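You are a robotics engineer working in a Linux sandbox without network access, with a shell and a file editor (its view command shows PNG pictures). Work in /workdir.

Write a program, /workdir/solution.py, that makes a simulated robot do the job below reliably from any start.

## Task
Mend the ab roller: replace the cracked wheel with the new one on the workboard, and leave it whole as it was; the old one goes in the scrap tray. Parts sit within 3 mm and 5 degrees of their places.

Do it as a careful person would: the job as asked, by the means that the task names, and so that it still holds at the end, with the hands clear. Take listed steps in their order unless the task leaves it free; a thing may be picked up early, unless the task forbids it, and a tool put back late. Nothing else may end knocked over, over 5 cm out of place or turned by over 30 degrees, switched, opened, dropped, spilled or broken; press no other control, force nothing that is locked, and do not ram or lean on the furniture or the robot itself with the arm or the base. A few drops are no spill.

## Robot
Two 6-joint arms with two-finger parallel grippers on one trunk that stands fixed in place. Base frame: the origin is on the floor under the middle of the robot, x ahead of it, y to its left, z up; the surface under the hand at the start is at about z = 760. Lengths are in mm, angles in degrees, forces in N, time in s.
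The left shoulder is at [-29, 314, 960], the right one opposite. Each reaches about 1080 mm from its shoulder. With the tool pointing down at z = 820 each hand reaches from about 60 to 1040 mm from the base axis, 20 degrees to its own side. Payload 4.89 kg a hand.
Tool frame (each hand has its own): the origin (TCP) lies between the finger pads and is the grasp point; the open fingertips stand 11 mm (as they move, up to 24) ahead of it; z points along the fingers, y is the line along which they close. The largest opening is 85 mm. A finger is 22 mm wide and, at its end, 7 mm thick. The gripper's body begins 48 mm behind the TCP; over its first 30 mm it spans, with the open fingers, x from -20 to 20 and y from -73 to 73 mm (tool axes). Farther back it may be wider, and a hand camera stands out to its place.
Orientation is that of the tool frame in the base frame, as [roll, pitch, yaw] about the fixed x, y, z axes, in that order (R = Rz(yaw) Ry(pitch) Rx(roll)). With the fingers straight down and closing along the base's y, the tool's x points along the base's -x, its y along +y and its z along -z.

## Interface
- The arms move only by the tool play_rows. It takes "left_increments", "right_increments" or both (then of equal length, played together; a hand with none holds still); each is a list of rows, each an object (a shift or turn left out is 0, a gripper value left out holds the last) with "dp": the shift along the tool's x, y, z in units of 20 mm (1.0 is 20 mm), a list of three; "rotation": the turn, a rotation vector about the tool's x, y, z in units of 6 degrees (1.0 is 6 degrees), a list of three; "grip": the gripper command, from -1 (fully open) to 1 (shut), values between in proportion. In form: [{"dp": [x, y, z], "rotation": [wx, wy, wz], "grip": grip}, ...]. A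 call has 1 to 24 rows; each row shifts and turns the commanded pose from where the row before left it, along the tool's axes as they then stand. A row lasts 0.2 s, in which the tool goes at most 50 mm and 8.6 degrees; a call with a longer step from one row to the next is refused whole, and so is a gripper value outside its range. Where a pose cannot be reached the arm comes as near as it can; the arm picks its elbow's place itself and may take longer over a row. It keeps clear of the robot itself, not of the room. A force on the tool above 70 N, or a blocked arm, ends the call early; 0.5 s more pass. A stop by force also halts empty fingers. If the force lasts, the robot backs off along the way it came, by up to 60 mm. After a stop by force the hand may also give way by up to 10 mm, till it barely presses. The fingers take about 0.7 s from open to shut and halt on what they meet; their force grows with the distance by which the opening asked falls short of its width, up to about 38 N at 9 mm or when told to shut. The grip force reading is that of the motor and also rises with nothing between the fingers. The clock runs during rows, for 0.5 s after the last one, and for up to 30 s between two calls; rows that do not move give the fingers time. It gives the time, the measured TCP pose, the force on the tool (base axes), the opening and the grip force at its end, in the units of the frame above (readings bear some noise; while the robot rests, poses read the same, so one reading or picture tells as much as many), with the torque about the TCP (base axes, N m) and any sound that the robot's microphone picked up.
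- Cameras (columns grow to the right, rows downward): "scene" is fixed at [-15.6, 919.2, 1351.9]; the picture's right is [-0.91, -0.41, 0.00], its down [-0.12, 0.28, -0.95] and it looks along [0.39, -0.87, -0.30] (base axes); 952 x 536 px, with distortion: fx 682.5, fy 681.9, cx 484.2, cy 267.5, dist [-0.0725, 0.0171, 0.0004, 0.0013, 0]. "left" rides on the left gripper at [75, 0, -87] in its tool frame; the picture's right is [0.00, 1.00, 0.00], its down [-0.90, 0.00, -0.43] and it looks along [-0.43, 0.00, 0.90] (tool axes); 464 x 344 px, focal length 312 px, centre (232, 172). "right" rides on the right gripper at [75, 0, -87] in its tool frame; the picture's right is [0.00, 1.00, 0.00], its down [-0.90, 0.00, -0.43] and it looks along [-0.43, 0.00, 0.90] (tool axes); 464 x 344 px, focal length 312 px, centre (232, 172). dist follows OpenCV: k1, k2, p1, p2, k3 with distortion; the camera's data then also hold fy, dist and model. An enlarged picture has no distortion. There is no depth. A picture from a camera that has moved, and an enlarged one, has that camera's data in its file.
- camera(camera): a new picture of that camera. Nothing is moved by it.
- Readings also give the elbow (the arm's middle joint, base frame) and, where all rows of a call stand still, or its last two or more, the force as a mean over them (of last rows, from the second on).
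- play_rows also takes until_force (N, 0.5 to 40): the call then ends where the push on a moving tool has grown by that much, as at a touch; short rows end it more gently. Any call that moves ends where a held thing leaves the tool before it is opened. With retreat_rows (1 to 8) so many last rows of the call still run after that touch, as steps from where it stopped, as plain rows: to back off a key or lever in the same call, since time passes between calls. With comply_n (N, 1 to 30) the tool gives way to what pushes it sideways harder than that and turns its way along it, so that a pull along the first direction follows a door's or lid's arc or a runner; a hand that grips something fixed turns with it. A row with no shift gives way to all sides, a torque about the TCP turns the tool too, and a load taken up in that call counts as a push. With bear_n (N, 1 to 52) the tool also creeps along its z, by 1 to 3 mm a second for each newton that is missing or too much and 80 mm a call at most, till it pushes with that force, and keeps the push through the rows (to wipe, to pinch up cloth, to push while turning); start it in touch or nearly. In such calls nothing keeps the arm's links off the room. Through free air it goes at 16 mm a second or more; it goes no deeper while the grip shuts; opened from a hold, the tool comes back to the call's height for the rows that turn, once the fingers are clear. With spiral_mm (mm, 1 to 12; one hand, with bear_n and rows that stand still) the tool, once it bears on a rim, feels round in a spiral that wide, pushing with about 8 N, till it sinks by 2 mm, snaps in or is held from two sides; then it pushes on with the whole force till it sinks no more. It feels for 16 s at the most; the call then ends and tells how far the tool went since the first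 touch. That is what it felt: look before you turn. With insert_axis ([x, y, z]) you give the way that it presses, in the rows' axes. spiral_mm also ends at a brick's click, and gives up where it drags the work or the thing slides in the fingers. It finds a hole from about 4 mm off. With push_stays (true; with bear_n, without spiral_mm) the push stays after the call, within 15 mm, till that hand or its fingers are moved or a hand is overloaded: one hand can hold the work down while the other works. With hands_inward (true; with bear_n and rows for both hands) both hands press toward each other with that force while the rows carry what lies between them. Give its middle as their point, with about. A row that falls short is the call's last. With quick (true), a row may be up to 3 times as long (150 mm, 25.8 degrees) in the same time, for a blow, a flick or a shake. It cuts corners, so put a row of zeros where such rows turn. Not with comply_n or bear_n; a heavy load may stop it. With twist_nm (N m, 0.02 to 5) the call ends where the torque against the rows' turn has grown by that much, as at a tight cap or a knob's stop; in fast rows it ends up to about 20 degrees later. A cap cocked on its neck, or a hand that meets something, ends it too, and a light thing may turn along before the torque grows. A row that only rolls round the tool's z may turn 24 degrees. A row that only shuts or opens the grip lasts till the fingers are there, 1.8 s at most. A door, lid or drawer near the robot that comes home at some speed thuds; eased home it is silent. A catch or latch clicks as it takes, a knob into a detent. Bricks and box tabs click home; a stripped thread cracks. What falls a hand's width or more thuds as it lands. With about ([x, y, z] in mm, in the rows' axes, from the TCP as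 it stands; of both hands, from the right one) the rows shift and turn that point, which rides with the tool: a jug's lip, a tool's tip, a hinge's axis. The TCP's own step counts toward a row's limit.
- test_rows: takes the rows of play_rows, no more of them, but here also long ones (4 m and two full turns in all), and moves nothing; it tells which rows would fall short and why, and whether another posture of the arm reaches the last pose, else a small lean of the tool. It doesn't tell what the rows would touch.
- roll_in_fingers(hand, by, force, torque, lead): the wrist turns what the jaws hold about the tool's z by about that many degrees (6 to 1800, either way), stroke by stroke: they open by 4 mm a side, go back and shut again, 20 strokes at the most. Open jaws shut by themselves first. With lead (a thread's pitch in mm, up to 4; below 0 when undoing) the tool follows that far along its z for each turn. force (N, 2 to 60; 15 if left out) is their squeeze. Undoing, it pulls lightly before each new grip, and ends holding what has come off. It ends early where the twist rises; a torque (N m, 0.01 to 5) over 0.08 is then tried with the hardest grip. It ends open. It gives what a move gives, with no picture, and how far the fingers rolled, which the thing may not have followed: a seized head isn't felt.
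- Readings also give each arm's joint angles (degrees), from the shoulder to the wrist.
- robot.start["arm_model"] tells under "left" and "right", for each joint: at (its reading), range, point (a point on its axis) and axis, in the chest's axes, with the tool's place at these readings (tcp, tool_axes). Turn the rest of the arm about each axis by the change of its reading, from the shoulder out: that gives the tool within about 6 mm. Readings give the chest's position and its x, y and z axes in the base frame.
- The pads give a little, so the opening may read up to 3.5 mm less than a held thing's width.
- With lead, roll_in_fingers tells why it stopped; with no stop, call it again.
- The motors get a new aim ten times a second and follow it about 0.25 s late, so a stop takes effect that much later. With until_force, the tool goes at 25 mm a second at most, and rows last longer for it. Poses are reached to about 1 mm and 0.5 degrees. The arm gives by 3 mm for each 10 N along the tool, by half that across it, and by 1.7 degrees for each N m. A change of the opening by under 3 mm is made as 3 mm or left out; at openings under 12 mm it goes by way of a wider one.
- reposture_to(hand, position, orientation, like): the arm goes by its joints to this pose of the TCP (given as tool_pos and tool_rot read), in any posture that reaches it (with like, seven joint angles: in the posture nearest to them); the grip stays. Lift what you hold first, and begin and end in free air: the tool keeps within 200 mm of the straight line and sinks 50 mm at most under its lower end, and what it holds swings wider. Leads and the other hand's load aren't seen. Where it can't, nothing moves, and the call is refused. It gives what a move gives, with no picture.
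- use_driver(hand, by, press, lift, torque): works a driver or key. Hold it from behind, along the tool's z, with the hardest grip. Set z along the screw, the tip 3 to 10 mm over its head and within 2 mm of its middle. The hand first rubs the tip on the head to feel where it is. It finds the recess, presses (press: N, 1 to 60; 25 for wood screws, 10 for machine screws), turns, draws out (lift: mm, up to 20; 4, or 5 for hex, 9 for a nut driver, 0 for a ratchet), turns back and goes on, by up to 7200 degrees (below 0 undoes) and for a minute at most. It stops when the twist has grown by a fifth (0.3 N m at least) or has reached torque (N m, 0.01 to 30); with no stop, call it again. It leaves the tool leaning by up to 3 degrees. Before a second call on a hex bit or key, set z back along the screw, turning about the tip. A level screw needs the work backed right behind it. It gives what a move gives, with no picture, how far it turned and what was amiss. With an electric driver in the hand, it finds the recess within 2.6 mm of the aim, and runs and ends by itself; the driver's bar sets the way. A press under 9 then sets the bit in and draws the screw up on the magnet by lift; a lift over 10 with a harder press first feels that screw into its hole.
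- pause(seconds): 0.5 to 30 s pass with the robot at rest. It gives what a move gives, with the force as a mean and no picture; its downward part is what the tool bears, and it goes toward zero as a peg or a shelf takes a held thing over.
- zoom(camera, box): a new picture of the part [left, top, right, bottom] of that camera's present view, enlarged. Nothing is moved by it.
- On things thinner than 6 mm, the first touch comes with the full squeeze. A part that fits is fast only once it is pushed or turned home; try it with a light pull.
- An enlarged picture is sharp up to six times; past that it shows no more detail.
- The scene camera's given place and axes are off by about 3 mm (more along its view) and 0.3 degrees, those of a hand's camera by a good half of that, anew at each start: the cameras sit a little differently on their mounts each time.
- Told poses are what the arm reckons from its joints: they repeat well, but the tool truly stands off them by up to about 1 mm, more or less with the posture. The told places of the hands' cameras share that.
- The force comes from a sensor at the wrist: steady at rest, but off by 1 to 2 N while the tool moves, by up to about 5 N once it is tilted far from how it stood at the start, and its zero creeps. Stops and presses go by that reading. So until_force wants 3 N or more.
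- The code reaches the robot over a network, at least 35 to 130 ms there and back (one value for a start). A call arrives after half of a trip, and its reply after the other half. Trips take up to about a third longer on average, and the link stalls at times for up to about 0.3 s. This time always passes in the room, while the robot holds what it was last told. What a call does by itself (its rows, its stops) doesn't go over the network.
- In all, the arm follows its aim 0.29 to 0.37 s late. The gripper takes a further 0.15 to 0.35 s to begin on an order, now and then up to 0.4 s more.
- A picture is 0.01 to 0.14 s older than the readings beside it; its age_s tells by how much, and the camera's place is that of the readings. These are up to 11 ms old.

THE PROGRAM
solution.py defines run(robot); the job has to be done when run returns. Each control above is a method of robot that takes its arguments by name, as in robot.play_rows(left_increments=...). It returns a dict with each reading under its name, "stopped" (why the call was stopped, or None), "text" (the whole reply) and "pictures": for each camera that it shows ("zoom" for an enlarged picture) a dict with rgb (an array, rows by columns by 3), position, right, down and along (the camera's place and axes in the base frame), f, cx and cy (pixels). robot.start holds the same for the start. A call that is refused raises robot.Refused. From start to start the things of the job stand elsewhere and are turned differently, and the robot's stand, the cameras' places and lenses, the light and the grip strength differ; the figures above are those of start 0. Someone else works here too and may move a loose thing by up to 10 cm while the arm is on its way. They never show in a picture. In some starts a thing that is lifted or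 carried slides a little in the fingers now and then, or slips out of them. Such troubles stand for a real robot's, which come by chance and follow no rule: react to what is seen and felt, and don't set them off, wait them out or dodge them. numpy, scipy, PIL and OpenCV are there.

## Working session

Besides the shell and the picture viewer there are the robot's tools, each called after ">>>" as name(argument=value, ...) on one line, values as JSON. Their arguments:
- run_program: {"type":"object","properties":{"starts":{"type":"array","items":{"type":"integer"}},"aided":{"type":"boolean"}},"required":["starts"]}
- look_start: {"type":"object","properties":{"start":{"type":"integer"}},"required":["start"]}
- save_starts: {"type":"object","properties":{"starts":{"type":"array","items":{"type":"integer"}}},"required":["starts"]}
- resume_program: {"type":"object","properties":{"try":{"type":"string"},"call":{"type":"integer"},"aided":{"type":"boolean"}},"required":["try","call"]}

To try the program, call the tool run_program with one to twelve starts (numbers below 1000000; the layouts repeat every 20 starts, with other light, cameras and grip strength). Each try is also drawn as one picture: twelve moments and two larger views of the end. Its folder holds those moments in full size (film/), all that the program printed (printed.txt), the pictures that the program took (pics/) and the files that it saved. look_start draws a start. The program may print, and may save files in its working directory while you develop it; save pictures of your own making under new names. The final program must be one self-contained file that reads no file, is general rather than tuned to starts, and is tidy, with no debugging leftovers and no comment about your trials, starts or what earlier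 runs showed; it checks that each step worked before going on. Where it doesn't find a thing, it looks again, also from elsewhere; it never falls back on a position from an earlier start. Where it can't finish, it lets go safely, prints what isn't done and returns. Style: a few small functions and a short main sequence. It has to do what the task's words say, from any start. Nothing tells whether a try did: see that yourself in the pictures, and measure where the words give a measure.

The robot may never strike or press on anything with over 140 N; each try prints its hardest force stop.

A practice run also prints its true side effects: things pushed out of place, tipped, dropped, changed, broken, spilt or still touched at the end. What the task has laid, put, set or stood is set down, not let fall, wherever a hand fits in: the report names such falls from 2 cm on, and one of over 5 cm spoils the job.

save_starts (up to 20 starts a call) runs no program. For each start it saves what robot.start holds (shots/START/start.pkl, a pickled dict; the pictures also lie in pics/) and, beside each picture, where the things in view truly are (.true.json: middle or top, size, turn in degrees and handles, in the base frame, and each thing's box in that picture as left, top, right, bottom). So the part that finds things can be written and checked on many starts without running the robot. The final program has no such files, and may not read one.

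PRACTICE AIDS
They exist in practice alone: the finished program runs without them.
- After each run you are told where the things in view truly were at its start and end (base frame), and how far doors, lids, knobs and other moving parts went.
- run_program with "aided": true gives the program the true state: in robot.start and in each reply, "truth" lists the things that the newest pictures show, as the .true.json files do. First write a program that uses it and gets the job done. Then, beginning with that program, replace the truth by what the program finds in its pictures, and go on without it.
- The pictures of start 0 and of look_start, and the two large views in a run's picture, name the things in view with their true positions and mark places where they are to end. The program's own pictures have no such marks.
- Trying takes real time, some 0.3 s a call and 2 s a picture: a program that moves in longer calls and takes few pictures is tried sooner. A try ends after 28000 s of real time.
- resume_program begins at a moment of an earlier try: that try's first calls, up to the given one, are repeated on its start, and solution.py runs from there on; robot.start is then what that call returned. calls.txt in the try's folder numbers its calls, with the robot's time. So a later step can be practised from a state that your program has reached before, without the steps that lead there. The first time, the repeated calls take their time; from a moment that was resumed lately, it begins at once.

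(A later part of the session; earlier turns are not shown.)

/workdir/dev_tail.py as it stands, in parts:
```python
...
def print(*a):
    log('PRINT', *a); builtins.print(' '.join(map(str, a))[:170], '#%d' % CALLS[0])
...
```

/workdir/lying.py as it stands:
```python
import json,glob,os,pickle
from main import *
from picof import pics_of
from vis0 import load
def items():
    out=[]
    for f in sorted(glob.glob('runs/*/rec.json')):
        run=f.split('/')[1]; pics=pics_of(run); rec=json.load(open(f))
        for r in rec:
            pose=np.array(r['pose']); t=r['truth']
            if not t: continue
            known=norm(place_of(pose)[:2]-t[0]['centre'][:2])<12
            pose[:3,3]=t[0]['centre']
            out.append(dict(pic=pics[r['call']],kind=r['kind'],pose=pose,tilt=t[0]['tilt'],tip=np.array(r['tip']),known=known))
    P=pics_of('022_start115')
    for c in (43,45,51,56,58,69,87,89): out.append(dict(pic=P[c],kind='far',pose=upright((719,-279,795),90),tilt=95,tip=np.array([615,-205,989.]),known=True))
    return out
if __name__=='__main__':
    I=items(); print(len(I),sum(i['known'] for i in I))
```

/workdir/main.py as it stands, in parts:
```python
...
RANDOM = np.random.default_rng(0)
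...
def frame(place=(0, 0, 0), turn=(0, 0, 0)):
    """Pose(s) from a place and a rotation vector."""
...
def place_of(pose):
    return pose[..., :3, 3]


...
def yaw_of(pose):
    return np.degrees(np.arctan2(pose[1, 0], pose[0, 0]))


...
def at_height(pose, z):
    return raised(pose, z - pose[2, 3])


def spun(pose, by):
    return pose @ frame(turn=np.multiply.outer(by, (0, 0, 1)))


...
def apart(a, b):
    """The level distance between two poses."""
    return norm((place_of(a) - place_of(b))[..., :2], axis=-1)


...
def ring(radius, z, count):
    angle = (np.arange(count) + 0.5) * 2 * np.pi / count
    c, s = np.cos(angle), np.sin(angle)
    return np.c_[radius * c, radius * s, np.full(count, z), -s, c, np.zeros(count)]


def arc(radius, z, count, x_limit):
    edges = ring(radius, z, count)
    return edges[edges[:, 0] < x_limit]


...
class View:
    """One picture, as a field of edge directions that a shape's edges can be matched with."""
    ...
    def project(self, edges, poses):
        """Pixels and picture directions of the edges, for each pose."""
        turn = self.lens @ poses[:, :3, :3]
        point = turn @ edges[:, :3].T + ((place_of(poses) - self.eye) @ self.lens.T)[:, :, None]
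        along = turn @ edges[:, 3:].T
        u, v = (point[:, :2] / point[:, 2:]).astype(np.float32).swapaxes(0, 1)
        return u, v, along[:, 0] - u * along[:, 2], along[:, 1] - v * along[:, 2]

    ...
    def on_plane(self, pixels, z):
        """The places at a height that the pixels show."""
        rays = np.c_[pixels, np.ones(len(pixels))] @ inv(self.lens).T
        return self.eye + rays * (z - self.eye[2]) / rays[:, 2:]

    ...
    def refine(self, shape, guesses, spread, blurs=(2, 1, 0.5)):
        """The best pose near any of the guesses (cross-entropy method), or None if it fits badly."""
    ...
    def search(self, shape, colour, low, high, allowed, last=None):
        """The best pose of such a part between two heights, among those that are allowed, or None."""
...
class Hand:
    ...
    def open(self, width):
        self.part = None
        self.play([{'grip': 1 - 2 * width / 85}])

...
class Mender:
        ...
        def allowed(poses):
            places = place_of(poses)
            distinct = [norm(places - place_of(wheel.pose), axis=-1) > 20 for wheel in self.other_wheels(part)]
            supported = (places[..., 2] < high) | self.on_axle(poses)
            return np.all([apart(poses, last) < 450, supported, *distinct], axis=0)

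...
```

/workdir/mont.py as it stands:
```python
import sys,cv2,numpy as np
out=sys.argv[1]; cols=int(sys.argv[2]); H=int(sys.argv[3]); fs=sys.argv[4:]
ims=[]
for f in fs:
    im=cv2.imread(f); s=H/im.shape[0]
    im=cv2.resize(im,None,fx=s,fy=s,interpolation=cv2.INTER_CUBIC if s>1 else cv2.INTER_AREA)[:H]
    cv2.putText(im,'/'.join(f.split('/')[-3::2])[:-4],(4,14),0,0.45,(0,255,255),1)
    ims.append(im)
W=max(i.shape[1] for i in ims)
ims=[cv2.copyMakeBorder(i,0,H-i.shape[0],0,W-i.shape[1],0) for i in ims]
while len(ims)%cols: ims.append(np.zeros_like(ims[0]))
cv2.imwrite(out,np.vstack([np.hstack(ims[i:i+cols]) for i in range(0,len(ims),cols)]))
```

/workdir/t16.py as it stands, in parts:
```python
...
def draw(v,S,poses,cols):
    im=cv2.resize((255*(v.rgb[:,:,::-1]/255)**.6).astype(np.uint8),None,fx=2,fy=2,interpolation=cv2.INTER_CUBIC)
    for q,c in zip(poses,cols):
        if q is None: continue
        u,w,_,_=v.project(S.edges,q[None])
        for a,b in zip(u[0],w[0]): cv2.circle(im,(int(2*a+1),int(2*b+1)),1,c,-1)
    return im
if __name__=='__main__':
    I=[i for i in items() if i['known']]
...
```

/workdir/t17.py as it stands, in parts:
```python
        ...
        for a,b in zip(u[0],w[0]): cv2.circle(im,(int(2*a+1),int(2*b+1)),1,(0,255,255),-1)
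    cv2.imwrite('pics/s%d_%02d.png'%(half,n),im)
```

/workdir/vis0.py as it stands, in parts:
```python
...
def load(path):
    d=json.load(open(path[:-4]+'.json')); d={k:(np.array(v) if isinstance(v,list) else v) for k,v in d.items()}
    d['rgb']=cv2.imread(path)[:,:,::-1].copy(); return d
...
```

View /workdir/pics/m.png

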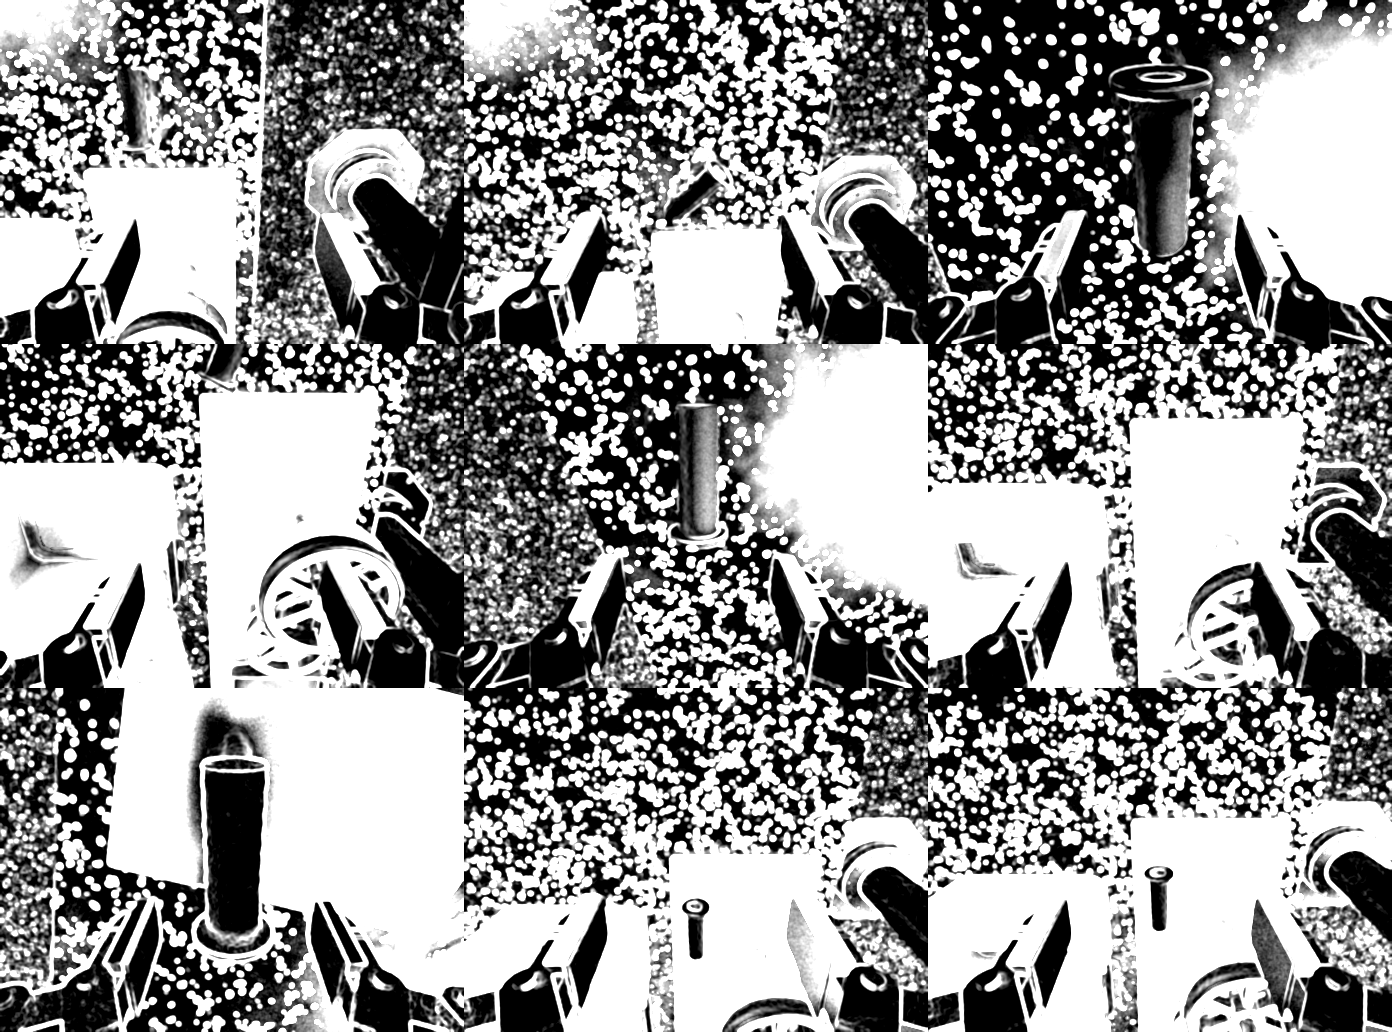

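```bash
cd /workdir; cat > t19.py <<'E'
import sys,time
from t16 import *
import main
def patch(xs,ys): return np.array([(x,y,0,1,0,0) for x in xs for y in ys],float)
BODY=patch(range(-44,46,6),(-10,0,10))
ROUND=np.vstack([patch(range(-36,50,8),(-28,-22,22,28)),patch((-70,-64,60,66),range(-15,16,6))])
class V2(View):
    def __init__(s,p,crop=True):
        if crop: p=dict(p,rgb=p['rgb'][:215])
        super().__init__(p)
        g=cv2.GaussianBlur(np.sqrt(s.rgb.astype(np.float32)),(0,0),.7).mean(2)
        speck=g-cv2.morphologyEx(g,cv2.MORPH_OPEN,np.ones((9,9)))
        s.plain=cv2.GaussianBlur(cv2.erode(np.float32((speck<0.5)&(g<1.15*g.mean())),np.ones((5,5))),(0,0),1)
    def mean(s,pts,poses,border):
        u,v,_,_=s.project(pts,poses); return cv2.remap(s.plain,u,v,cv2.INTER_LINEAR,borderValue=border).mean(1)
    def parts(s,edges,poses,blur):
        k=3 if len(edges)<60 else 1
        return View.match(s,edges,poses,blur),np.concatenate([s.mean(BODY[::k],poses[f:f+500],0) for f in range(0,len(poses),500)]),np.concatenate([s.mean(ROUND[::k],poses[f:f+500],1) for f in range(0,len(poses),500)])
    def match(s,edges,poses,blur):
        e,i,o=s.parts(edges,poses,blur); return e*WE+2*i-o-1
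WE=1
LY=replace(LY,spins=[*range(-10,11),*range(170,191)])
if __name__=='__main__':
  half=int(sys.argv[1]); I=[i for i in items() if i['known'] and i['kind'] in ('far','fallen')][half::2]
  for n,i in enumerate(I):
    p=load(i['pic']); v=V2(p); tip=frame(i['tip']); board=i['tip'][2]-215; t=time.time()
    u,w,_,_=v.project(LY.edges,i['pose'][None]); vis=((u>0)&(u<463)&(w>0)&(w<215)).mean()
    sc=lambda q: '-' if q is None else '%.2f(%.2f %.2f %.2f)'%(v.match(LY.edges,q[None],.5)[0],*np.ravel(v.parts(LY.edges,q[None],.5)))
    q=v.search(LY,'grey',board+7,board+28,lambda P:apart(P,tip)<450); t=time.time()-t
    f=v.search(LY,'grey',board+7,board+28,lambda P:(apart(P,tip)<450)&(apart(P,i['pose'])>70))
    e='none' if q is None else '%s %.0f'%((place_of(q)-place_of(i['pose'])).round(0).astype(int),yaw_of(inv(i['pose'])@q))
    print(half,n,i['pic'][14:-10].replace('/pics',''),int(i['pose'][2,3]),'v%.1f'%vis,sc(q) if vis>.9 else '',e if vis>.9 else '','F',sc(f),flush=True)
    cv2.imwrite('pics/s%d_%02d.png'%(half,n),draw(v,LY,[q,f],[(0,255,0),(0,0,255)]))
E
export OMP_NUM_THREADS=1 OPENBLAS_NUM_THREADS=1; python3 t19.py 0 > o0.txt & python3 t19.py 1 > o1.txt; wait; cat o0.txt o1.txt
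```

```text
0 0 55/080 781 v0.6   F 1.35(0.80 1.00 0.45)
0 1 55/113 795 v1.0 2.11(1.30 1.00 0.19) [-13  15 -21] -2 F 0.95(0.41 0.91 0.27)
0 2 55/144 789 v1.0 0.76(0.37 0.97 0.55) [-234  158   -6] 138 F 0.76(0.37 0.97 0.54)
0 3 55/173 781 v0.4   F 0.78(0.46 0.99 0.66)
0 4 55/202 790 v1.0 2.31(1.67 0.99 0.34) [ -1   9 -16] -1 F 0.85(0.33 0.91 0.31)
0 5 55/218 790 v1.0 2.23(1.58 0.98 0.31) [  0   9 -15] -3 F 0.94(0.39 0.92 0.29)
0 6 55/223 790 v0.4   F 1.23(0.75 0.75 0.02)
0 7 56/082 781 v1.0 1.50(0.81 1.00 0.30) [2 0 3] -3 F 0.33(0.16 0.70 0.22)
0 8 56/115 795 v1.0 1.53(1.26 1.00 0.72) [-11  18 -20] 4 F 1.10(0.59 0.98 0.46)
0 9 56/133 795 v0.7   F 1.03(0.85 0.78 0.38)
0 10 60/080 781 v0.6   F 1.13(0.57 0.98 0.39)
0 11 60/114 790 v1.0 2.11(1.27 1.00 0.15) [ -9  20 -17] -179 F -
0 12 60/144 781 v0.3   F 1.17(0.66 0.95 0.39)
0 13 60/177 781 v0.8   F 0.75(-0.00 0.98 0.21)
0 14 60/209 790 v1.0 - none F 0.48(0.31 0.85 0.53)
0 15 60/237 781 v0.6   F 0.78(0.56 0.79 0.35)
0 16 60/266 781 v0.2   F 0.10(0.19 0.57 0.23)
0 17 60/296 790 v1.0 2.30(1.43 0.98 0.09) [0 1 9] -2 F 1.21(0.67 0.94 0.33)
0 18 63/075 781 v0.5   F 1.04(0.52 0.98 0.44)
0 19 63/110 795 v1.0 1.97(1.19 1.00 0.22) [-10  16 -17] -180 F 1.00(0.47 0.97 0.42)
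0 20 63/127 795 v1.0 - none F 1.12(0.64 0.90 0.33)
0 21 63/131 795 v0.4   F 0.95(0.71 0.64 0.04)
0 22 64/077 781 v1.0 1.33(0.61 1.00 0.28) [ 1 -3  7] 2 F 0.72(0.44 0.79 0.30)
0 23 64/109 794 v1.0 1.92(1.30 0.99 0.37) [ 1  5 -3] 1 F 1.15(0.70 0.92 0.38)
0 24 64/140 781 v1.0 1.18(0.57 1.00 0.39) [ 0 -2  3] -0 F 1.22(0.41 0.98 0.15)
0 25 64/171 781 v1.0 1.60(0.85 1.00 0.24) [ 0 -2  6] 1 F 0.25(0.12 0.67 0.20)
0 26 64/201 790 v0.4   F -
0 27 64/218 790 v0.9   F -
0 28 115/055 795 v1.0 2.44(1.73 0.86 0.00) [-1  2 -7] 3 F 0.54(0.21 0.86 0.39)
0 29 115/065 795 v0.8   F 1.22(0.60 0.97 0.33)
0 30 115/074 795 v0.6   F 1.12(0.64 0.99 0.51)
0 31 115/108 795 v1.0 1.74(1.10 1.00 0.36) [  0  15 -22] -179 F 1.02(0.67 0.71 0.06)
1 0 55/082 781 v1.0 1.44(0.72 1.00 0.27) [2 2 2] 3 F -
1 1 55/115 795 v1.0 2.08(1.55 0.86 0.19) [ -4   5 -13] 1 F 1.24(0.64 0.98 0.35)
1 2 55/146 789 v1.0 1.73(1.06 0.99 0.30) [1 2 3] -1 F 0.93(0.33 1.00 0.39)
1 3 55/175 781 v0.9 - none F 1.31(0.60 0.99 0.26)
1 4 55/204 790 v1.0 2.22(1.58 0.99 0.34) [  2   7 -12] -1 F 1.32(0.81 0.98 0.45)
1 5 55/220 790 v0.8   F -
1 6 56/079 781 v0.6   F 1.16(0.66 1.00 0.50)
1 7 56/113 795 v1.0 1.75(1.21 1.00 0.46) [ -8  15 -21] 180 F 1.07(0.45 0.96 0.31)
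1 8 56/131 795 v1.0 1.79(1.23 1.00 0.44) [ -6  13 -12] -180 F 0.90(0.44 0.92 0.37)
1 9 56/136 795 v0.4   F 1.09(0.44 0.99 0.33)
1 10 60/082 781 v0.6   F 1.01(0.60 0.90 0.38)
1 11 60/116 790 v1.0 2.16(1.30 1.00 0.14) [-1  9  6] -179 F 1.00(0.51 0.95 0.41)
1 12 60/146 781 v0.3   F 0.62(0.73 0.56 0.22)
1 13 60/179 781 v0.6   F 0.89(0.28 0.98 0.36)
1 14 60/211 790 v1.0 2.06(1.26 0.99 0.19) [-1  6 -1] 178 F 1.01(0.67 0.97 0.60)
1 15 60/240 781 v1.0 1.41(0.81 0.99 0.38) [3 1 6] -2 F 0.31(0.28 0.67 0.32)
1 16 60/268 781 v0.9   F 0.98(0.64 1.00 0.66)
1 17 60/298 790 v1.0 2.38(1.46 0.98 0.05) [-6  0 15] -0 F 0.84(0.38 0.99 0.53)
1 18 63/078 781 v1.0 0.86(0.37 0.92 0.35) [-211   57    5] -118 F 0.86(0.37 0.92 0.35)
1 19 63/112 795 v1.0 1.98(1.32 1.00 0.33) [ -4   8 -23] 178 F 0.99(0.66 0.97 0.61)
1 20 63/129 795 v0.7   F 0.66(-0.00 0.97 0.29)
1 21 64/075 781 v0.6   F 0.78(0.54 0.84 0.43)
1 22 64/107 794 v1.0 1.83(1.22 0.99 0.37) [ 3 -2 13] -179 F 1.09(0.52 0.98 0.39)
1 23 64/138 781 v0.2   F 1.12(0.49 1.00 0.36)
1 24 64/169 781 v0.7   F 0.88(0.44 0.90 0.35)
1 25 64/199 790 v1.0 1.91(1.22 1.00 0.31) [-2  6 10] 177 F 0.95(0.45 0.91 0.31)
1 26 64/216 790 v1.0 1.95(1.35 0.96 0.31) [ -7   7 -13] -2 F 0.87(0.56 0.89 0.47)
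1 27 64/221 790 v0.3   F 1.13(0.83 0.70 0.09)
1 28 115/057 795 v0.0   F -
1 29 115/071 795 v1.0 0.62(0.54 0.66 0.23) [-225   78   -9] 58 F 0.65(0.56 0.66 0.22)
1 30 115/087 795 v1.0 0.90(0.62 0.68 0.09) [ 94 112 -10] 177 F -
1 31 115/111 795 v0.9 2.07(1.51 0.87 0.17) [ -1   6 -21] 2 F 0.51(0.40 0.68 0.24)
```

```bash
cd /workdir; python3 mont.py pics/m.png 3 260 pics/s0_{00,02,06,12,14,17,20,24,29}.png pics/s1_{01,03,04,18,29,30}.png
```

```text
(no output)
```

View /workdir/pics/m.png

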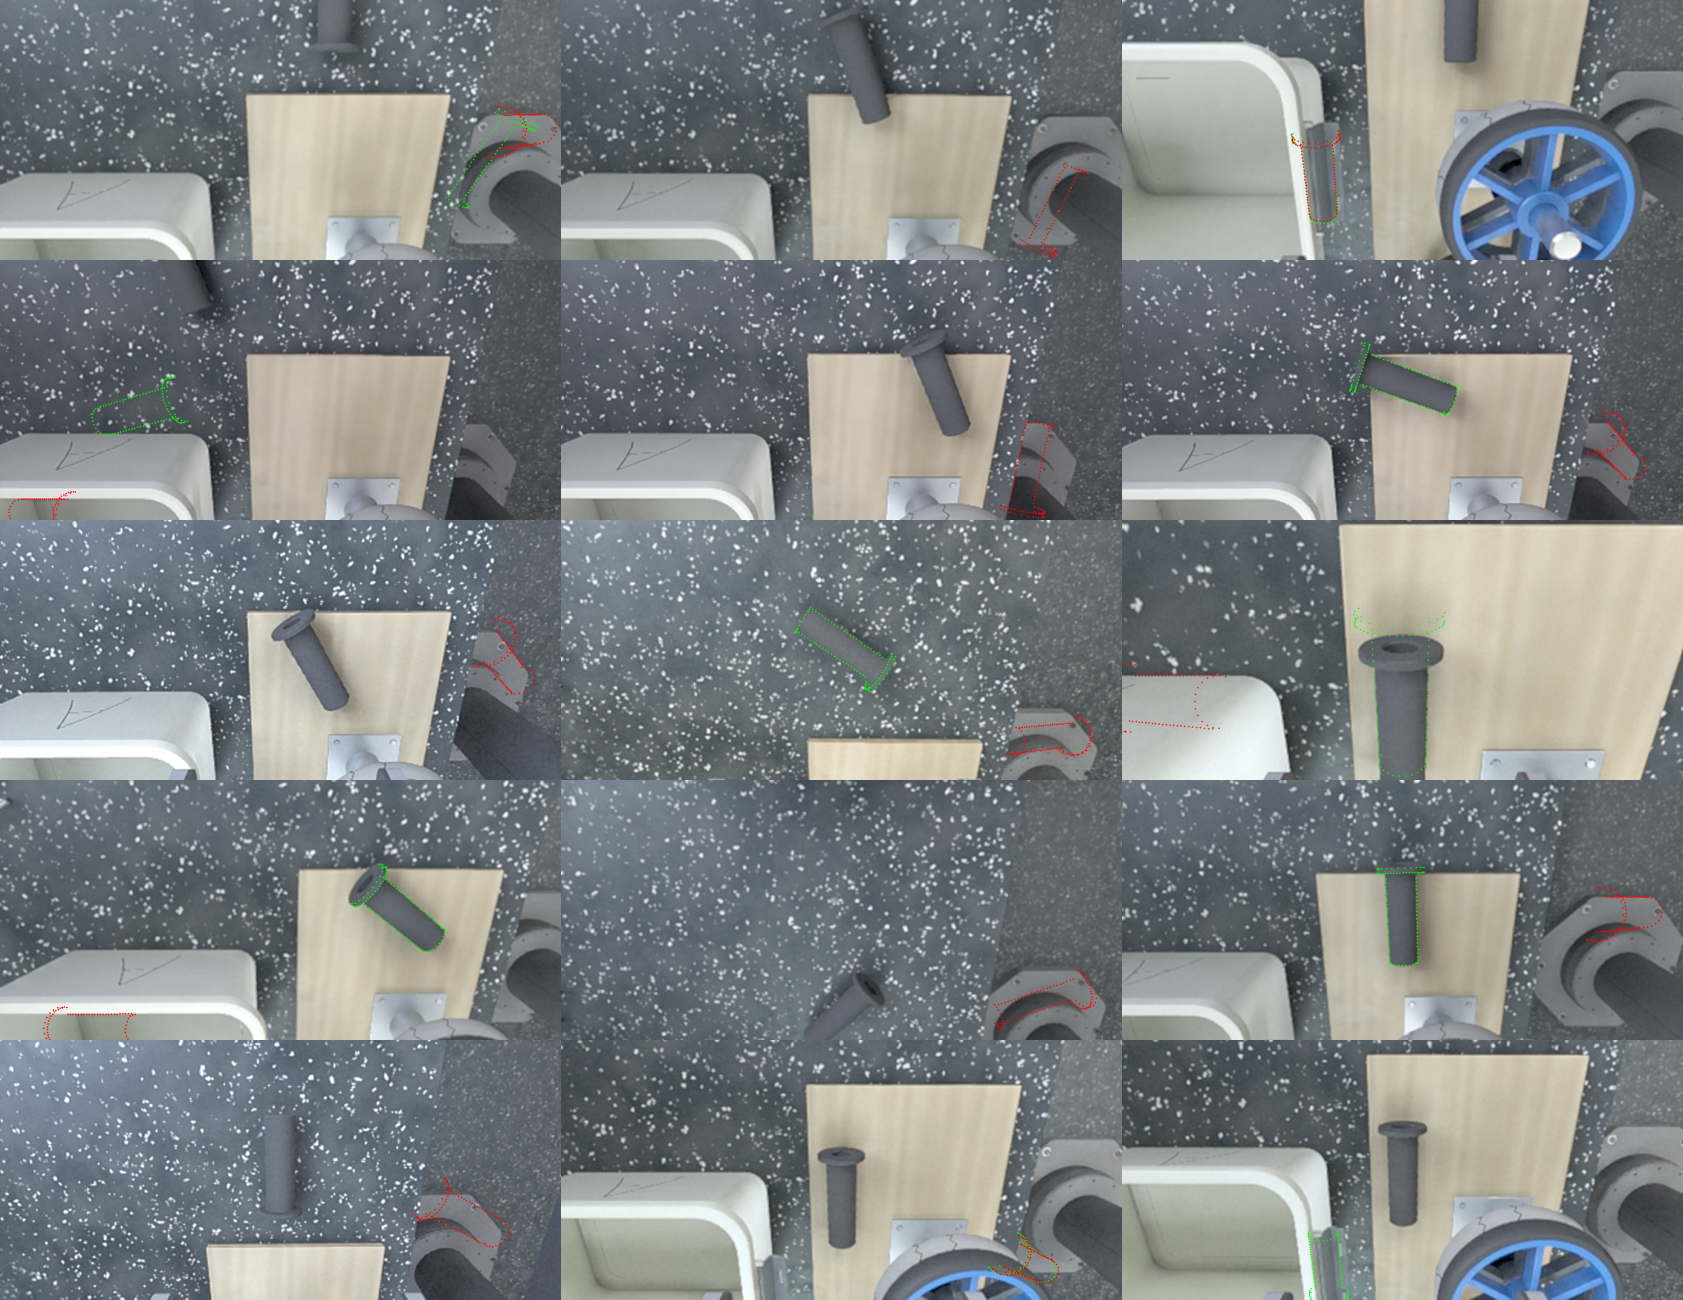

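```bash
cd /workdir; cat > t20.py <<'E'
import sys,time
from t16 import *
def patch(xs,ys): return np.array([(x,y,0,1,0,0) for x in xs for y in ys],float)
BODY=patch(range(-40,44,6),(-7,7))
ROUND=np.vstack([patch(range(-36,50,12),(-28,-22,22,28)),patch((-68,64),range(-15,16,6))])
class V2(View):
    def __init__(s,p,crop=True):
        rgb=p['rgb'][:215] if crop else p['rgb']
        clean=cv2.morphologyEx(rgb,cv2.MORPH_OPEN,cv2.getStructuringElement(cv2.MORPH_ELLIPSE,(K,K)))
        super().__init__(dict(p,rgb=clean))
        g,c=(cv2.GaussianBlur(np.sqrt(x.astype(np.float32)).mean(2),(0,0),.7) for x in (rgb,clean))
        s.plain=cv2.erode(np.float32((g<c+0.5)&(g<1.15*g.mean())),np.ones((5,5)))
    def mean(s,pts,poses,border):
        u,v,_,_=s.project(pts,poses); return cv2.remap(s.plain,u,v,cv2.INTER_LINEAR,borderValue=border).mean(1)
    def parts(s,edges,poses,blur):
        return View.match(s,edges,poses,blur),s.mean(BODY,poses,0),s.mean(ROUND,poses,1)
    def match(s,edges,poses,blur):
        e,i,o=s.parts(edges,poses,blur); return e+3*(i-1)+1-o
K=7
LY=replace(LY,spins=[*range(-10,11),*range(170,191)],freedom=(1,1,1,0,0,1) if 'z' in sys.argv else (1,1,0,0,0,1))
if __name__=='__main__':
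  half=int(sys.argv[1]); I=[i for i in items() if i['known'] and i['kind'] in ('far','fallen')][half::2]
  for n,i in enumerate(I):
    p=load(i['pic']); v=V2(p); tip=frame(i['tip']); board=i['tip'][2]-215; t=time.time()
    u,w,_,_=v.project(LY.edges,i['pose'][None]); vis=((u>0)&(u<463)&(w>0)&(w<215)).mean()
    sc=lambda q: '-' if q is None else '%.2f(%.2f %.2f %.2f)'%(v.match(LY.edges,q[None],.5)[0],*np.ravel(v.parts(LY.edges,q[None],.5)))
    ok=lambda P:(apart(P,tip)<450)&(P[...,0,3]>tip[0,3]-90)
    q=v.search(LY,'grey',board+9,board+20,ok); t=time.time()-t
    f=v.search(LY,'grey',board+9,board+20,lambda P:ok(P)&(apart(P,i['pose'])>70))
    e='none' if q is None else '%s %.0f'%((place_of(q)-place_of(i['pose'])).round(0).astype(int),yaw_of(inv(i['pose'])@q))
    print(half,n,int(i['pose'][2,3]),'v%.1f'%vis,sc(q) if vis>.7 else '',e if vis>.7 else '','F',sc(f)[:5],end=' | ' if n%2 else '\n',flush=True)
    cv2.imwrite('pics/s%d_%02d.png'%(half,n),draw(v,LY,[q,f],[(0,255,0),(0,0,255)]))
E
export OMP_NUM_THREADS=1 OPENBLAS_NUM_THREADS=1; python3 t20.py 0 > o0.txt & python3 t20.py 1 > o1.txt; wait; cat o0.txt o1.txt
```

```text
0 0 781 v0.6   F 1.18(
0 1 795 v1.0 2.04(1.22 0.98 0.12) [1 2 0] -0 F 0.43( | 0 2 789 v1.0 1.48(0.79 1.00 0.31) [ 1  4 -4] -0 F 0.32(
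0 3 781 v0.4   F 0.23( | 0 4 790 v1.0 1.77(1.06 1.00 0.29) [ 1  5 -5] 180 F 1.18(
0 5 790 v1.0 1.79(1.13 1.00 0.34) [ 1  6 -5] 1 F 1.12( | 0 6 790 v0.4   F 0.73(
0 7 781 v1.0 1.33(0.47 1.00 0.13) [  6 -11  12] -178 F 0.35( | 0 8 795 v1.0 0.26(0.23 0.70 0.06) [212  15 -12] 37 F 0.26(
0 9 795 v0.7 0.26(0.02 0.87 0.38) [ 181 -235  -12] -83 F 0.25( | 0 10 781 v0.6   F 0.84(
0 11 790 v1.0 1.99(1.10 1.00 0.11) [-6 16 -6] 179 F 0.34( | 0 12 781 v0.3   F 0.30(
0 13 781 v0.8 0.29(0.15 0.81 0.28) [228  48  13] 100 F 0.29( | 0 14 790 v1.0 1.99(1.06 1.00 0.08) [-5 10 -6] 179 F 0.24(
0 15 781 v0.6   F 0.25( | 0 16 781 v0.2   F 0.31(
0 17 790 v1.0 2.19(1.28 1.00 0.09) [-2  5 -6] -1 F 0.16( | 0 18 781 v0.5   F 0.33(
0 19 795 v1.0 1.91(1.17 1.00 0.26) [ -7  10 -13] -180 F 0.39( | 0 20 795 v1.0 0.41(0.09 0.86 0.26) [273 -69  -3] 47 F 0.41(
0 21 795 v0.4   F 0.81( | 0 22 781 v1.0 1.54(0.73 1.00 0.20) [ 0 -3  5] 1 F 0.45(
0 23 794 v1.0 1.80(1.18 1.00 0.38) [ 2  7 -8] 0 F 0.05( | 0 24 781 v1.0 - none F -
0 25 781 v1.0 1.81(0.99 1.00 0.18) [ 2 -1  5] -1 F - | 0 26 790 v0.4   F -
0 27 790 v0.9 0.32(0.11 0.85 0.33) [ 277 -191    6] -91 F 0.32( | 0 28 795 v1.0 2.15(1.36 0.93 0.00) [ -1   5 -12] 1 F 0.31(
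0 29 795 v0.8 1.57(1.40 0.99 0.80) [ -1   2 -12] 1 F 0.89( | 0 30 795 v0.6   F 0.07(
0 31 795 v1.0 - none F 0.98( | 1 0 781 v1.0 - none F -0.10
1 1 795 v1.0 1.98(1.29 0.96 0.20) [ -2   4 -10] 0 F 0.46( | 1 2 789 v1.0 1.58(0.83 1.00 0.25) [ 2  6 -4] 179 F 0.09(
1 3 781 v0.9 1.08(0.58 1.00 0.50) [4 5 4] 180 F 0.05( | 1 4 790 v1.0 - none F 0.04(
1 5 790 v0.8 0.29(-0.01 0.88 0.35) [ 147 -227   -5] -65 F 0.26( | 1 6 781 v0.6   F 0.38(
1 7 795 v1.0 1.73(1.24 1.00 0.51) [-1  2 -2] -1 F - | 1 8 795 v1.0 0.32(0.16 0.74 0.05) [209  14 -12] 40 F 0.32(
1 9 795 v0.4   F 0.70( | 1 10 781 v0.6   F 0.13(
1 11 790 v1.0 2.17(1.31 1.00 0.14) [-3  6 -6] 0 F 0.35( | 1 12 781 v0.3   F 0.45(
1 13 781 v0.6   F 0.63( | 1 14 790 v1.0 2.01(1.23 1.00 0.22) [-1  3  4] -2 F 0.33(
1 15 781 v1.0 - none F 0.34( | 1 16 781 v0.9 1.22(0.81 0.93 0.38) [-1 -3  3] -0 F 0.22(
1 17 790 v1.0 2.15(1.17 1.00 0.02) [ 0  5 -6] -3 F 0.12( | 1 18 781 v1.0 0.40(-0.00 0.91 0.33) [136 -88  11] 119 F 0.53(
1 19 795 v1.0 1.98(1.30 1.00 0.32) [ -3   5 -13] -0 F 0.25( | 1 20 795 v0.7 0.16(-0.00 0.88 0.46) [ 121 -241   -3] -89 F 0.16(
1 21 781 v0.6   F 0.22( | 1 22 794 v1.0 1.94(1.21 1.00 0.26) [-1  0  2] 0 F 0.36(
1 23 781 v0.2   F 0.37( | 1 24 781 v0.7 1.09(0.63 1.00 0.54) [-1 -1  5] -1 F 0.28(
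1 25 790 v1.0 2.00(1.31 1.00 0.30) [-4  3 -4] 1 F -0.02 | 1 26 790 v1.0 1.83(1.04 1.00 0.21) [-3  6  6] 178 F 0.26(
1 27 790 v0.3   F 0.77( | 1 28 795 v0.0   F 0.28(
1 29 795 v1.0 2.18(1.25 1.00 0.06) [ -1   5 -12] 1 F 0.49( | 1 30 795 v1.0 2.09(1.25 1.00 0.17) [ -1   3 -12] 0 F -
1 31 795 v0.9 1.78(1.14 0.93 0.14) [ -1   7 -12] 1 F 0.19( | 
```

```bash
cd /workdir; cat > t21.py <<'E'
from t20 import *
def spot(v,z,allowed,S):
    pixels = np.mgrid[:v.rgb.shape[1]:4, :v.rgb.shape[0]:4].reshape(2, -1).T
    poses=frame(v.on_plane(pixels,z)); poses=poses[allowed(poses)]
    if not len(poses): return None
    scores=np.array([v.match(S.edges[::3],spun(poses,yaw),2) for yaw in range(0,180,15)])
    k,j=np.unravel_index(scores.argmax(),scores.shape)
    return v.refine(S,spun(poses[j],(15*k,15*k+180)),(5,3,5,3,2,5))
VAR={'fix':(1,1,0,0,0,1),'z':(1,1,1,0,0,1),'all':(1,1,1,1,1,1)}
half=int(sys.argv[1]); out=[]
for n,i in enumerate([i for i in items() if i['known']][half::2]):
    p=load(i['pic']); far=i['kind'] in ('far','fallen'); v=V2(p,far); tip=frame(i['tip']); board=i['tip'][2]-215
    u,w,_,_=v.project(LY.edges,i['pose'][None]); vis=((u>0)&(u<463)&(w>0)&(w<v.rgb.shape[0])).mean()
    ok=lambda P:(apart(P,tip)<450)&(P[...,0,3]>tip[0,3]-90)
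    row=dict(i=i,vis=vis,far=far)
    for name,fr in VAR.items():
        S=replace(LY,freedom=fr); sc=lambda q: -9 if q is None else v.match(S.edges,q[None],.5)[0]
        if far: q=spot(v,board+15,ok,S); f=spot(v,board+15,lambda P:ok(P)&(apart(P,i['pose'])>70),S)
        else:
            g=at_height(i['pose'],board+15)@frame(RANDOM.normal(0,4,3)*(1,1,0)); q=v.refine(S,[g],(5,3,5,3,2,5)); f=v.refine(S,[spun(g,180)],(5,3,5,3,2,5))
        row[name]=(sc(q),sc(f),None if q is None else inv(i['pose'])@q)
    out.append(row)
pickle.dump(out,open('h%d.pkl'%half,'wb'))
E
cat > t22.py <<'E'
import pickle
from main import *
R=pickle.load(open('h0.pkl','rb'))+pickle.load(open('h1.pkl','rb'))
pc=lambda a,q=(0,10,50,100):np.percentile(a,q).round(2)
for name in [k for k in R[0] if k not in ('i','vis','far')]:
    A=[r for r in R if r['far'] and r['vis']>.95]
    hit=[r for r in A if norm(place_of(r[name][2])[:2])<25]
    print(name,'far',len(A),'hit',len(hit),'flipped',sum(abs(yaw_of(r[name][2]))>90 for r in hit),'true',pc([r[name][0] for r in hit]),'false',pc([r[name][1] for r in R if r['far']],(50,90,95,100)),'err',abs(np.array([place_of(r[name][2]) for r in hit])).max(0).round(0))
    print('   missed',[(r['i']['pic'][14:-10],round(r[name][0],2)) for r in A if not any(r is h for h in hit)])
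    for kind in ('mid','near'):
        B=[r for r in R if r['i']['kind']==kind]
        print('  ',kind,len(B),'true',pc([r[name][0] for r in B]),'margin',pc([r[name][0]-r[name][1] for r in B]),'err',abs(np.array([place_of(r[name][2]) for r in B])).max(0).round(0),'yaw',round(max(abs(yaw_of(r[name][2])) for r in B)))
E
export OMP_NUM_THREADS=1 OPENBLAS_NUM_THREADS=1; python3 t21.py 0 & python3 t21.py 1; wait; python3 t22.py
```

```text
fix far 34 hit 34 flipped 6 true [1.06 1.4  1.85 2.25] false [0.45 1.11 1.17 1.24] err [13.  5. 11.]
   missed []
   mid 22 true [1.09 1.19 1.49 2.12] margin [-0.    0.1   0.25  0.53] err [ 6.  5. 11.] yaw 5
   near 22 true [0.97 1.03 1.21 2.21] margin [0.04 0.12 0.24 0.76] err [10.  3. 11.] yaw 3
z far 34 hit 34 flipped 7 true [1.29 1.53 1.92 2.26] false [0.47 1.18 1.25 1.34] err [17.  6. 31.]
   missed []
   mid 22 true [1.21 1.33 1.66 2.18] margin [-0.11 -0.    0.26  0.49] err [ 7.  4. 12.] yaw 2
   near 22 true [1.04 1.17 1.64 2.3 ] margin [-0.08  0.11  0.42  0.78] err [11.  5. 10.] yaw 5
all far 34 hit 34 flipped 5 true [1.44 1.6  2.01 2.34] false [0.62 1.23 1.29 1.67] err [17.  5. 28.]
   missed []
   mid 22 true [1.18 1.36 1.77 2.36] margin [-0.13  0.07  0.28  0.6 ] err [ 9.  5. 16.] yaw 3
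   near 22 true [1.07 1.21 1.79 2.36] margin [-0.01  0.26  0.51  0.88] err [11.  6.  9.] yaw 7
```

```bash
cd /workdir; cat > t23.py <<'E'
import t20
from t20 import *
def E(n,*rings):
    sides=[(0,y,z,0,0,1) for y in (-17,17) for z in np.linspace(-42,48,n)]
    return (np.vstack([sides,*rings]).reshape(-1,3)@TOPPLED[:3,:3].T).reshape(-1,6)
def wings(r,z,n): e=ring(r,z,n); return e[(e[:,0]<0)|(abs(e[:,1])>17)]
B0,R0=t20.BODY,t20.ROUND
B1=np.vstack([B0,patch((-50,),(-20,-19,-18,18,19,20))]); R1=np.vstack([R0,patch((44,48,52),(-24,-21,21,24))])
VAR={'A':(LY.edges,B0,R0),
 'A+':(LY.edges,B0,R1),
 'full':(E(16,ring(25.2,-53,48),arc(25.2,-47,48,5),arc(16.5,51,24,5)),B0,R1),
 'wings':(E(16,wings(25.2,-53,48),wings(25.2,-47,48),arc(16.5,51,24,5),arc(15,53,24,5)),B0,R1),
 'bore':(E(16,ring(25.2,-53,48),ring(10.3,-53,16),wings(25.2,-47,48),arc(17.8,-47,24,0),arc(16.5,51,24,5)),B0,R1)}
half=int(sys.argv[1]); out=[]
for n,i in enumerate([i for i in items() if i['known'] and i['kind'] in ('mid','near')][half::2]):
    p=load(i['pic']); v=V2(p,False); board=i['tip'][2]-215
    row=dict(i=i)
    for name,(e,t20.BODY,t20.ROUND) in VAR.items():
      for fn,fr in (('z',(1,1,1,0,0,1)),('p',(1,1,1,0,1,1))):
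        S=replace(LY,freedom=fr,edges=e); sc=lambda q: v.match(S.edges,q[None],.5)[0]
        g=at_height(i['pose'],board+15)@frame(RANDOM.normal(0,4,3)*(1,1,0)); G=g@frame([(-8,0,0),(0,0,0),(8,0,0)])
        q=v.refine(S,G,(4,3,5,3,3,3)); f=v.refine(S,spun(G,180),(4,3,5,3,3,3))
        row[name+fn]=(sc(q),sc(f),inv(i['pose'])@q)
    out.append(row)
pickle.dump(out,open('h%d.pkl'%half,'wb'))
E
cat > t24.py <<'E'
import pickle
from main import *
R=pickle.load(open('h0.pkl','rb'))+pickle.load(open('h1.pkl','rb'))
pc=lambda a,q=(0,10,50):np.percentile(a,q).round(2)
for name in [k for k in R[0] if k not in ('i','vis','far')]:
    print(name,end='\t')
    for kind in ('mid','near'):
        B=[r for r in R if r['i']['kind']==kind]
        print(kind,'true',pc([r[name][0] for r in B]),'margin',pc([r[name][0]-r[name][1] for r in B]),'err',abs(np.array([place_of(r[name][2]) for r in B])).max(0).round(0),round(max(abs(yaw_of(r[name][2])) for r in B)),end=' ')
    print()
E
export OMP_NUM_THREADS=1 OPENBLAS_NUM_THREADS=1; python3 t23.py 0 & python3 t23.py 1; wait; python3 t24.py
```

```text
Az	mid true [1.21 1.4  1.63] margin [-0.23  0.06  0.24] err [ 6.  3. 17.] 2 near true [1.05 1.25 1.64] margin [0.02 0.18 0.34] err [12.  7.  7.] 4 
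Ap	mid true [1.21 1.37 1.74] margin [-0.1   0.08  0.19] err [ 6.  6. 13.] 3 near true [1.11 1.33 1.72] margin [0.09 0.33 0.44] err [11.  6. 13.] 4 
A+z	mid true [1.26 1.32 1.64] margin [-0.24  0.03  0.23] err [ 6.  7. 14.] 2 near true [1.12 1.24 1.62] margin [0.01 0.16 0.42] err [12.  2. 11.] 4 
A+p	mid true [1.32 1.49 1.77] margin [-0.04  0.1   0.27] err [ 9.  3. 14.] 2 near true [1.13 1.36 1.69] margin [0.09 0.24 0.43] err [ 7.  6. 10.] 4 
fullz	mid true [1.26 1.28 1.48] margin [0.14 0.21 0.35] err [16.  3. 22.] 2 near true [1.07 1.15 1.41] margin [-0.    0.23  0.44] err [15.  5. 10.] 6 
fullp	mid true [1.29 1.29 1.54] margin [0.08 0.18 0.36] err [ 6.  3. 12.] 5 near true [1.13 1.25 1.49] margin [-0.06  0.26  0.5 ] err [ 6.  4. 10.] 5 
wingsz	mid true [1.12 1.29 1.48] margin [0.07 0.27 0.35] err [ 8.  6. 10.] 4 near true [0.95 1.14 1.34] margin [0.07 0.16 0.38] err [ 7.  5. 13.] 5 
wingsp	mid true [1.24 1.26 1.56] margin [0.01 0.23 0.42] err [ 6.  2. 12.] 2 near true [1.15 1.21 1.51] margin [-0.02  0.31  0.51] err [8. 5. 9.] 4 
borez	mid true [1.12 1.2  1.39] margin [0.09 0.16 0.31] err [16.  2. 28.] 3 near true [1.04 1.08 1.27] margin [-0.06  0.2   0.4 ] err [ 6.  5. 15.] 4 
borep	mid true [1.06 1.31 1.42] margin [0.06 0.18 0.34] err [10.  4. 26.] 5 near true [1.13 1.16 1.38] margin [-0.08  0.24  0.43] err [ 6.  5. 23.] 4 
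```

```bash
cd /workdir; python3 - <<'E'
import re,glob,numpy as np
S=[];Rf=[]
for f in sorted(glob.glob('runs/*/log.txt')):
    if f<'runs/012': continue
    part=None;w=0
    for l in open(f):
        m=re.match(r'(take|put|let_go) (.*)',l)
        if m: part=m.group(2).strip()
        m=re.search(r'#\d+ r n.* w([\d.]+)',l)
        if m: w=float(m.group(1))
        m=re.search(r'(search grey|refine) \[([^\]]*)\] y\S+ t\S+ s(\S+) err \[([^\]]*)\]',l)
        if m and part=='grip' and w>60:
            e=np.linalg.norm(np.array(m.group(4).split(),float)); z=float(m.group(2).split()[2])
            (S if 'search' in m.group(1) else Rf).append((float(m.group(3)),round(e),z,f[5:-8]))
for A in (S,Rf):
    print(len(A),np.percentile([a[0] for a in A if a[1]<15],[0,1,5,25,50]).round(2)); print(sorted(A)[:12])
E
```

```text
46 [0.78 0.79 0.81 0.86 0.95]
[(0.6, 46, 839.3, '018_start42'), (0.61, 414, 842.8, '018_start42'), (0.78, 3, 996.1, '024_start56'), (0.8, 2, 996.3, '019_start48'), (0.81, 2, 999.9, '024_start64'), (0.82, 3, 1000.2, '019_start49'), (0.83, 4, 999.7, '020_start52'), (0.84, 1, 997.2, '023_start57'), (0.84, 1, 998.1, '024_start58'), (0.84, 2, 997.6, '020_start53'), (0.85, 2, 999.1, '018_start41'), (0.85, 4, 995.8, '019_start47')]
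166 [0.56 0.61 0.67 0.81 0.94]
[(0.56, 2, 814.2, '016_start34'), (0.6, 6, 809.5, '016_start33'), (0.61, 22, 797.2, '016_start32'), (0.62, 2, 997.3, '024_start58'), (0.64, 4, 811.7, '016_start34'), (0.64, 4, 995.6, '012_start30'), (0.65, 1, 997.3, '012_start29'), (0.66, 1, 998.0, '018_start41'), (0.66, 4, 994.7, '016_start32'), (0.69, 2, 999.3, '019_start49'), (0.69, 3, 995.9, '017_start37'), (0.7, 18, 799.2, '016_start32')]
```

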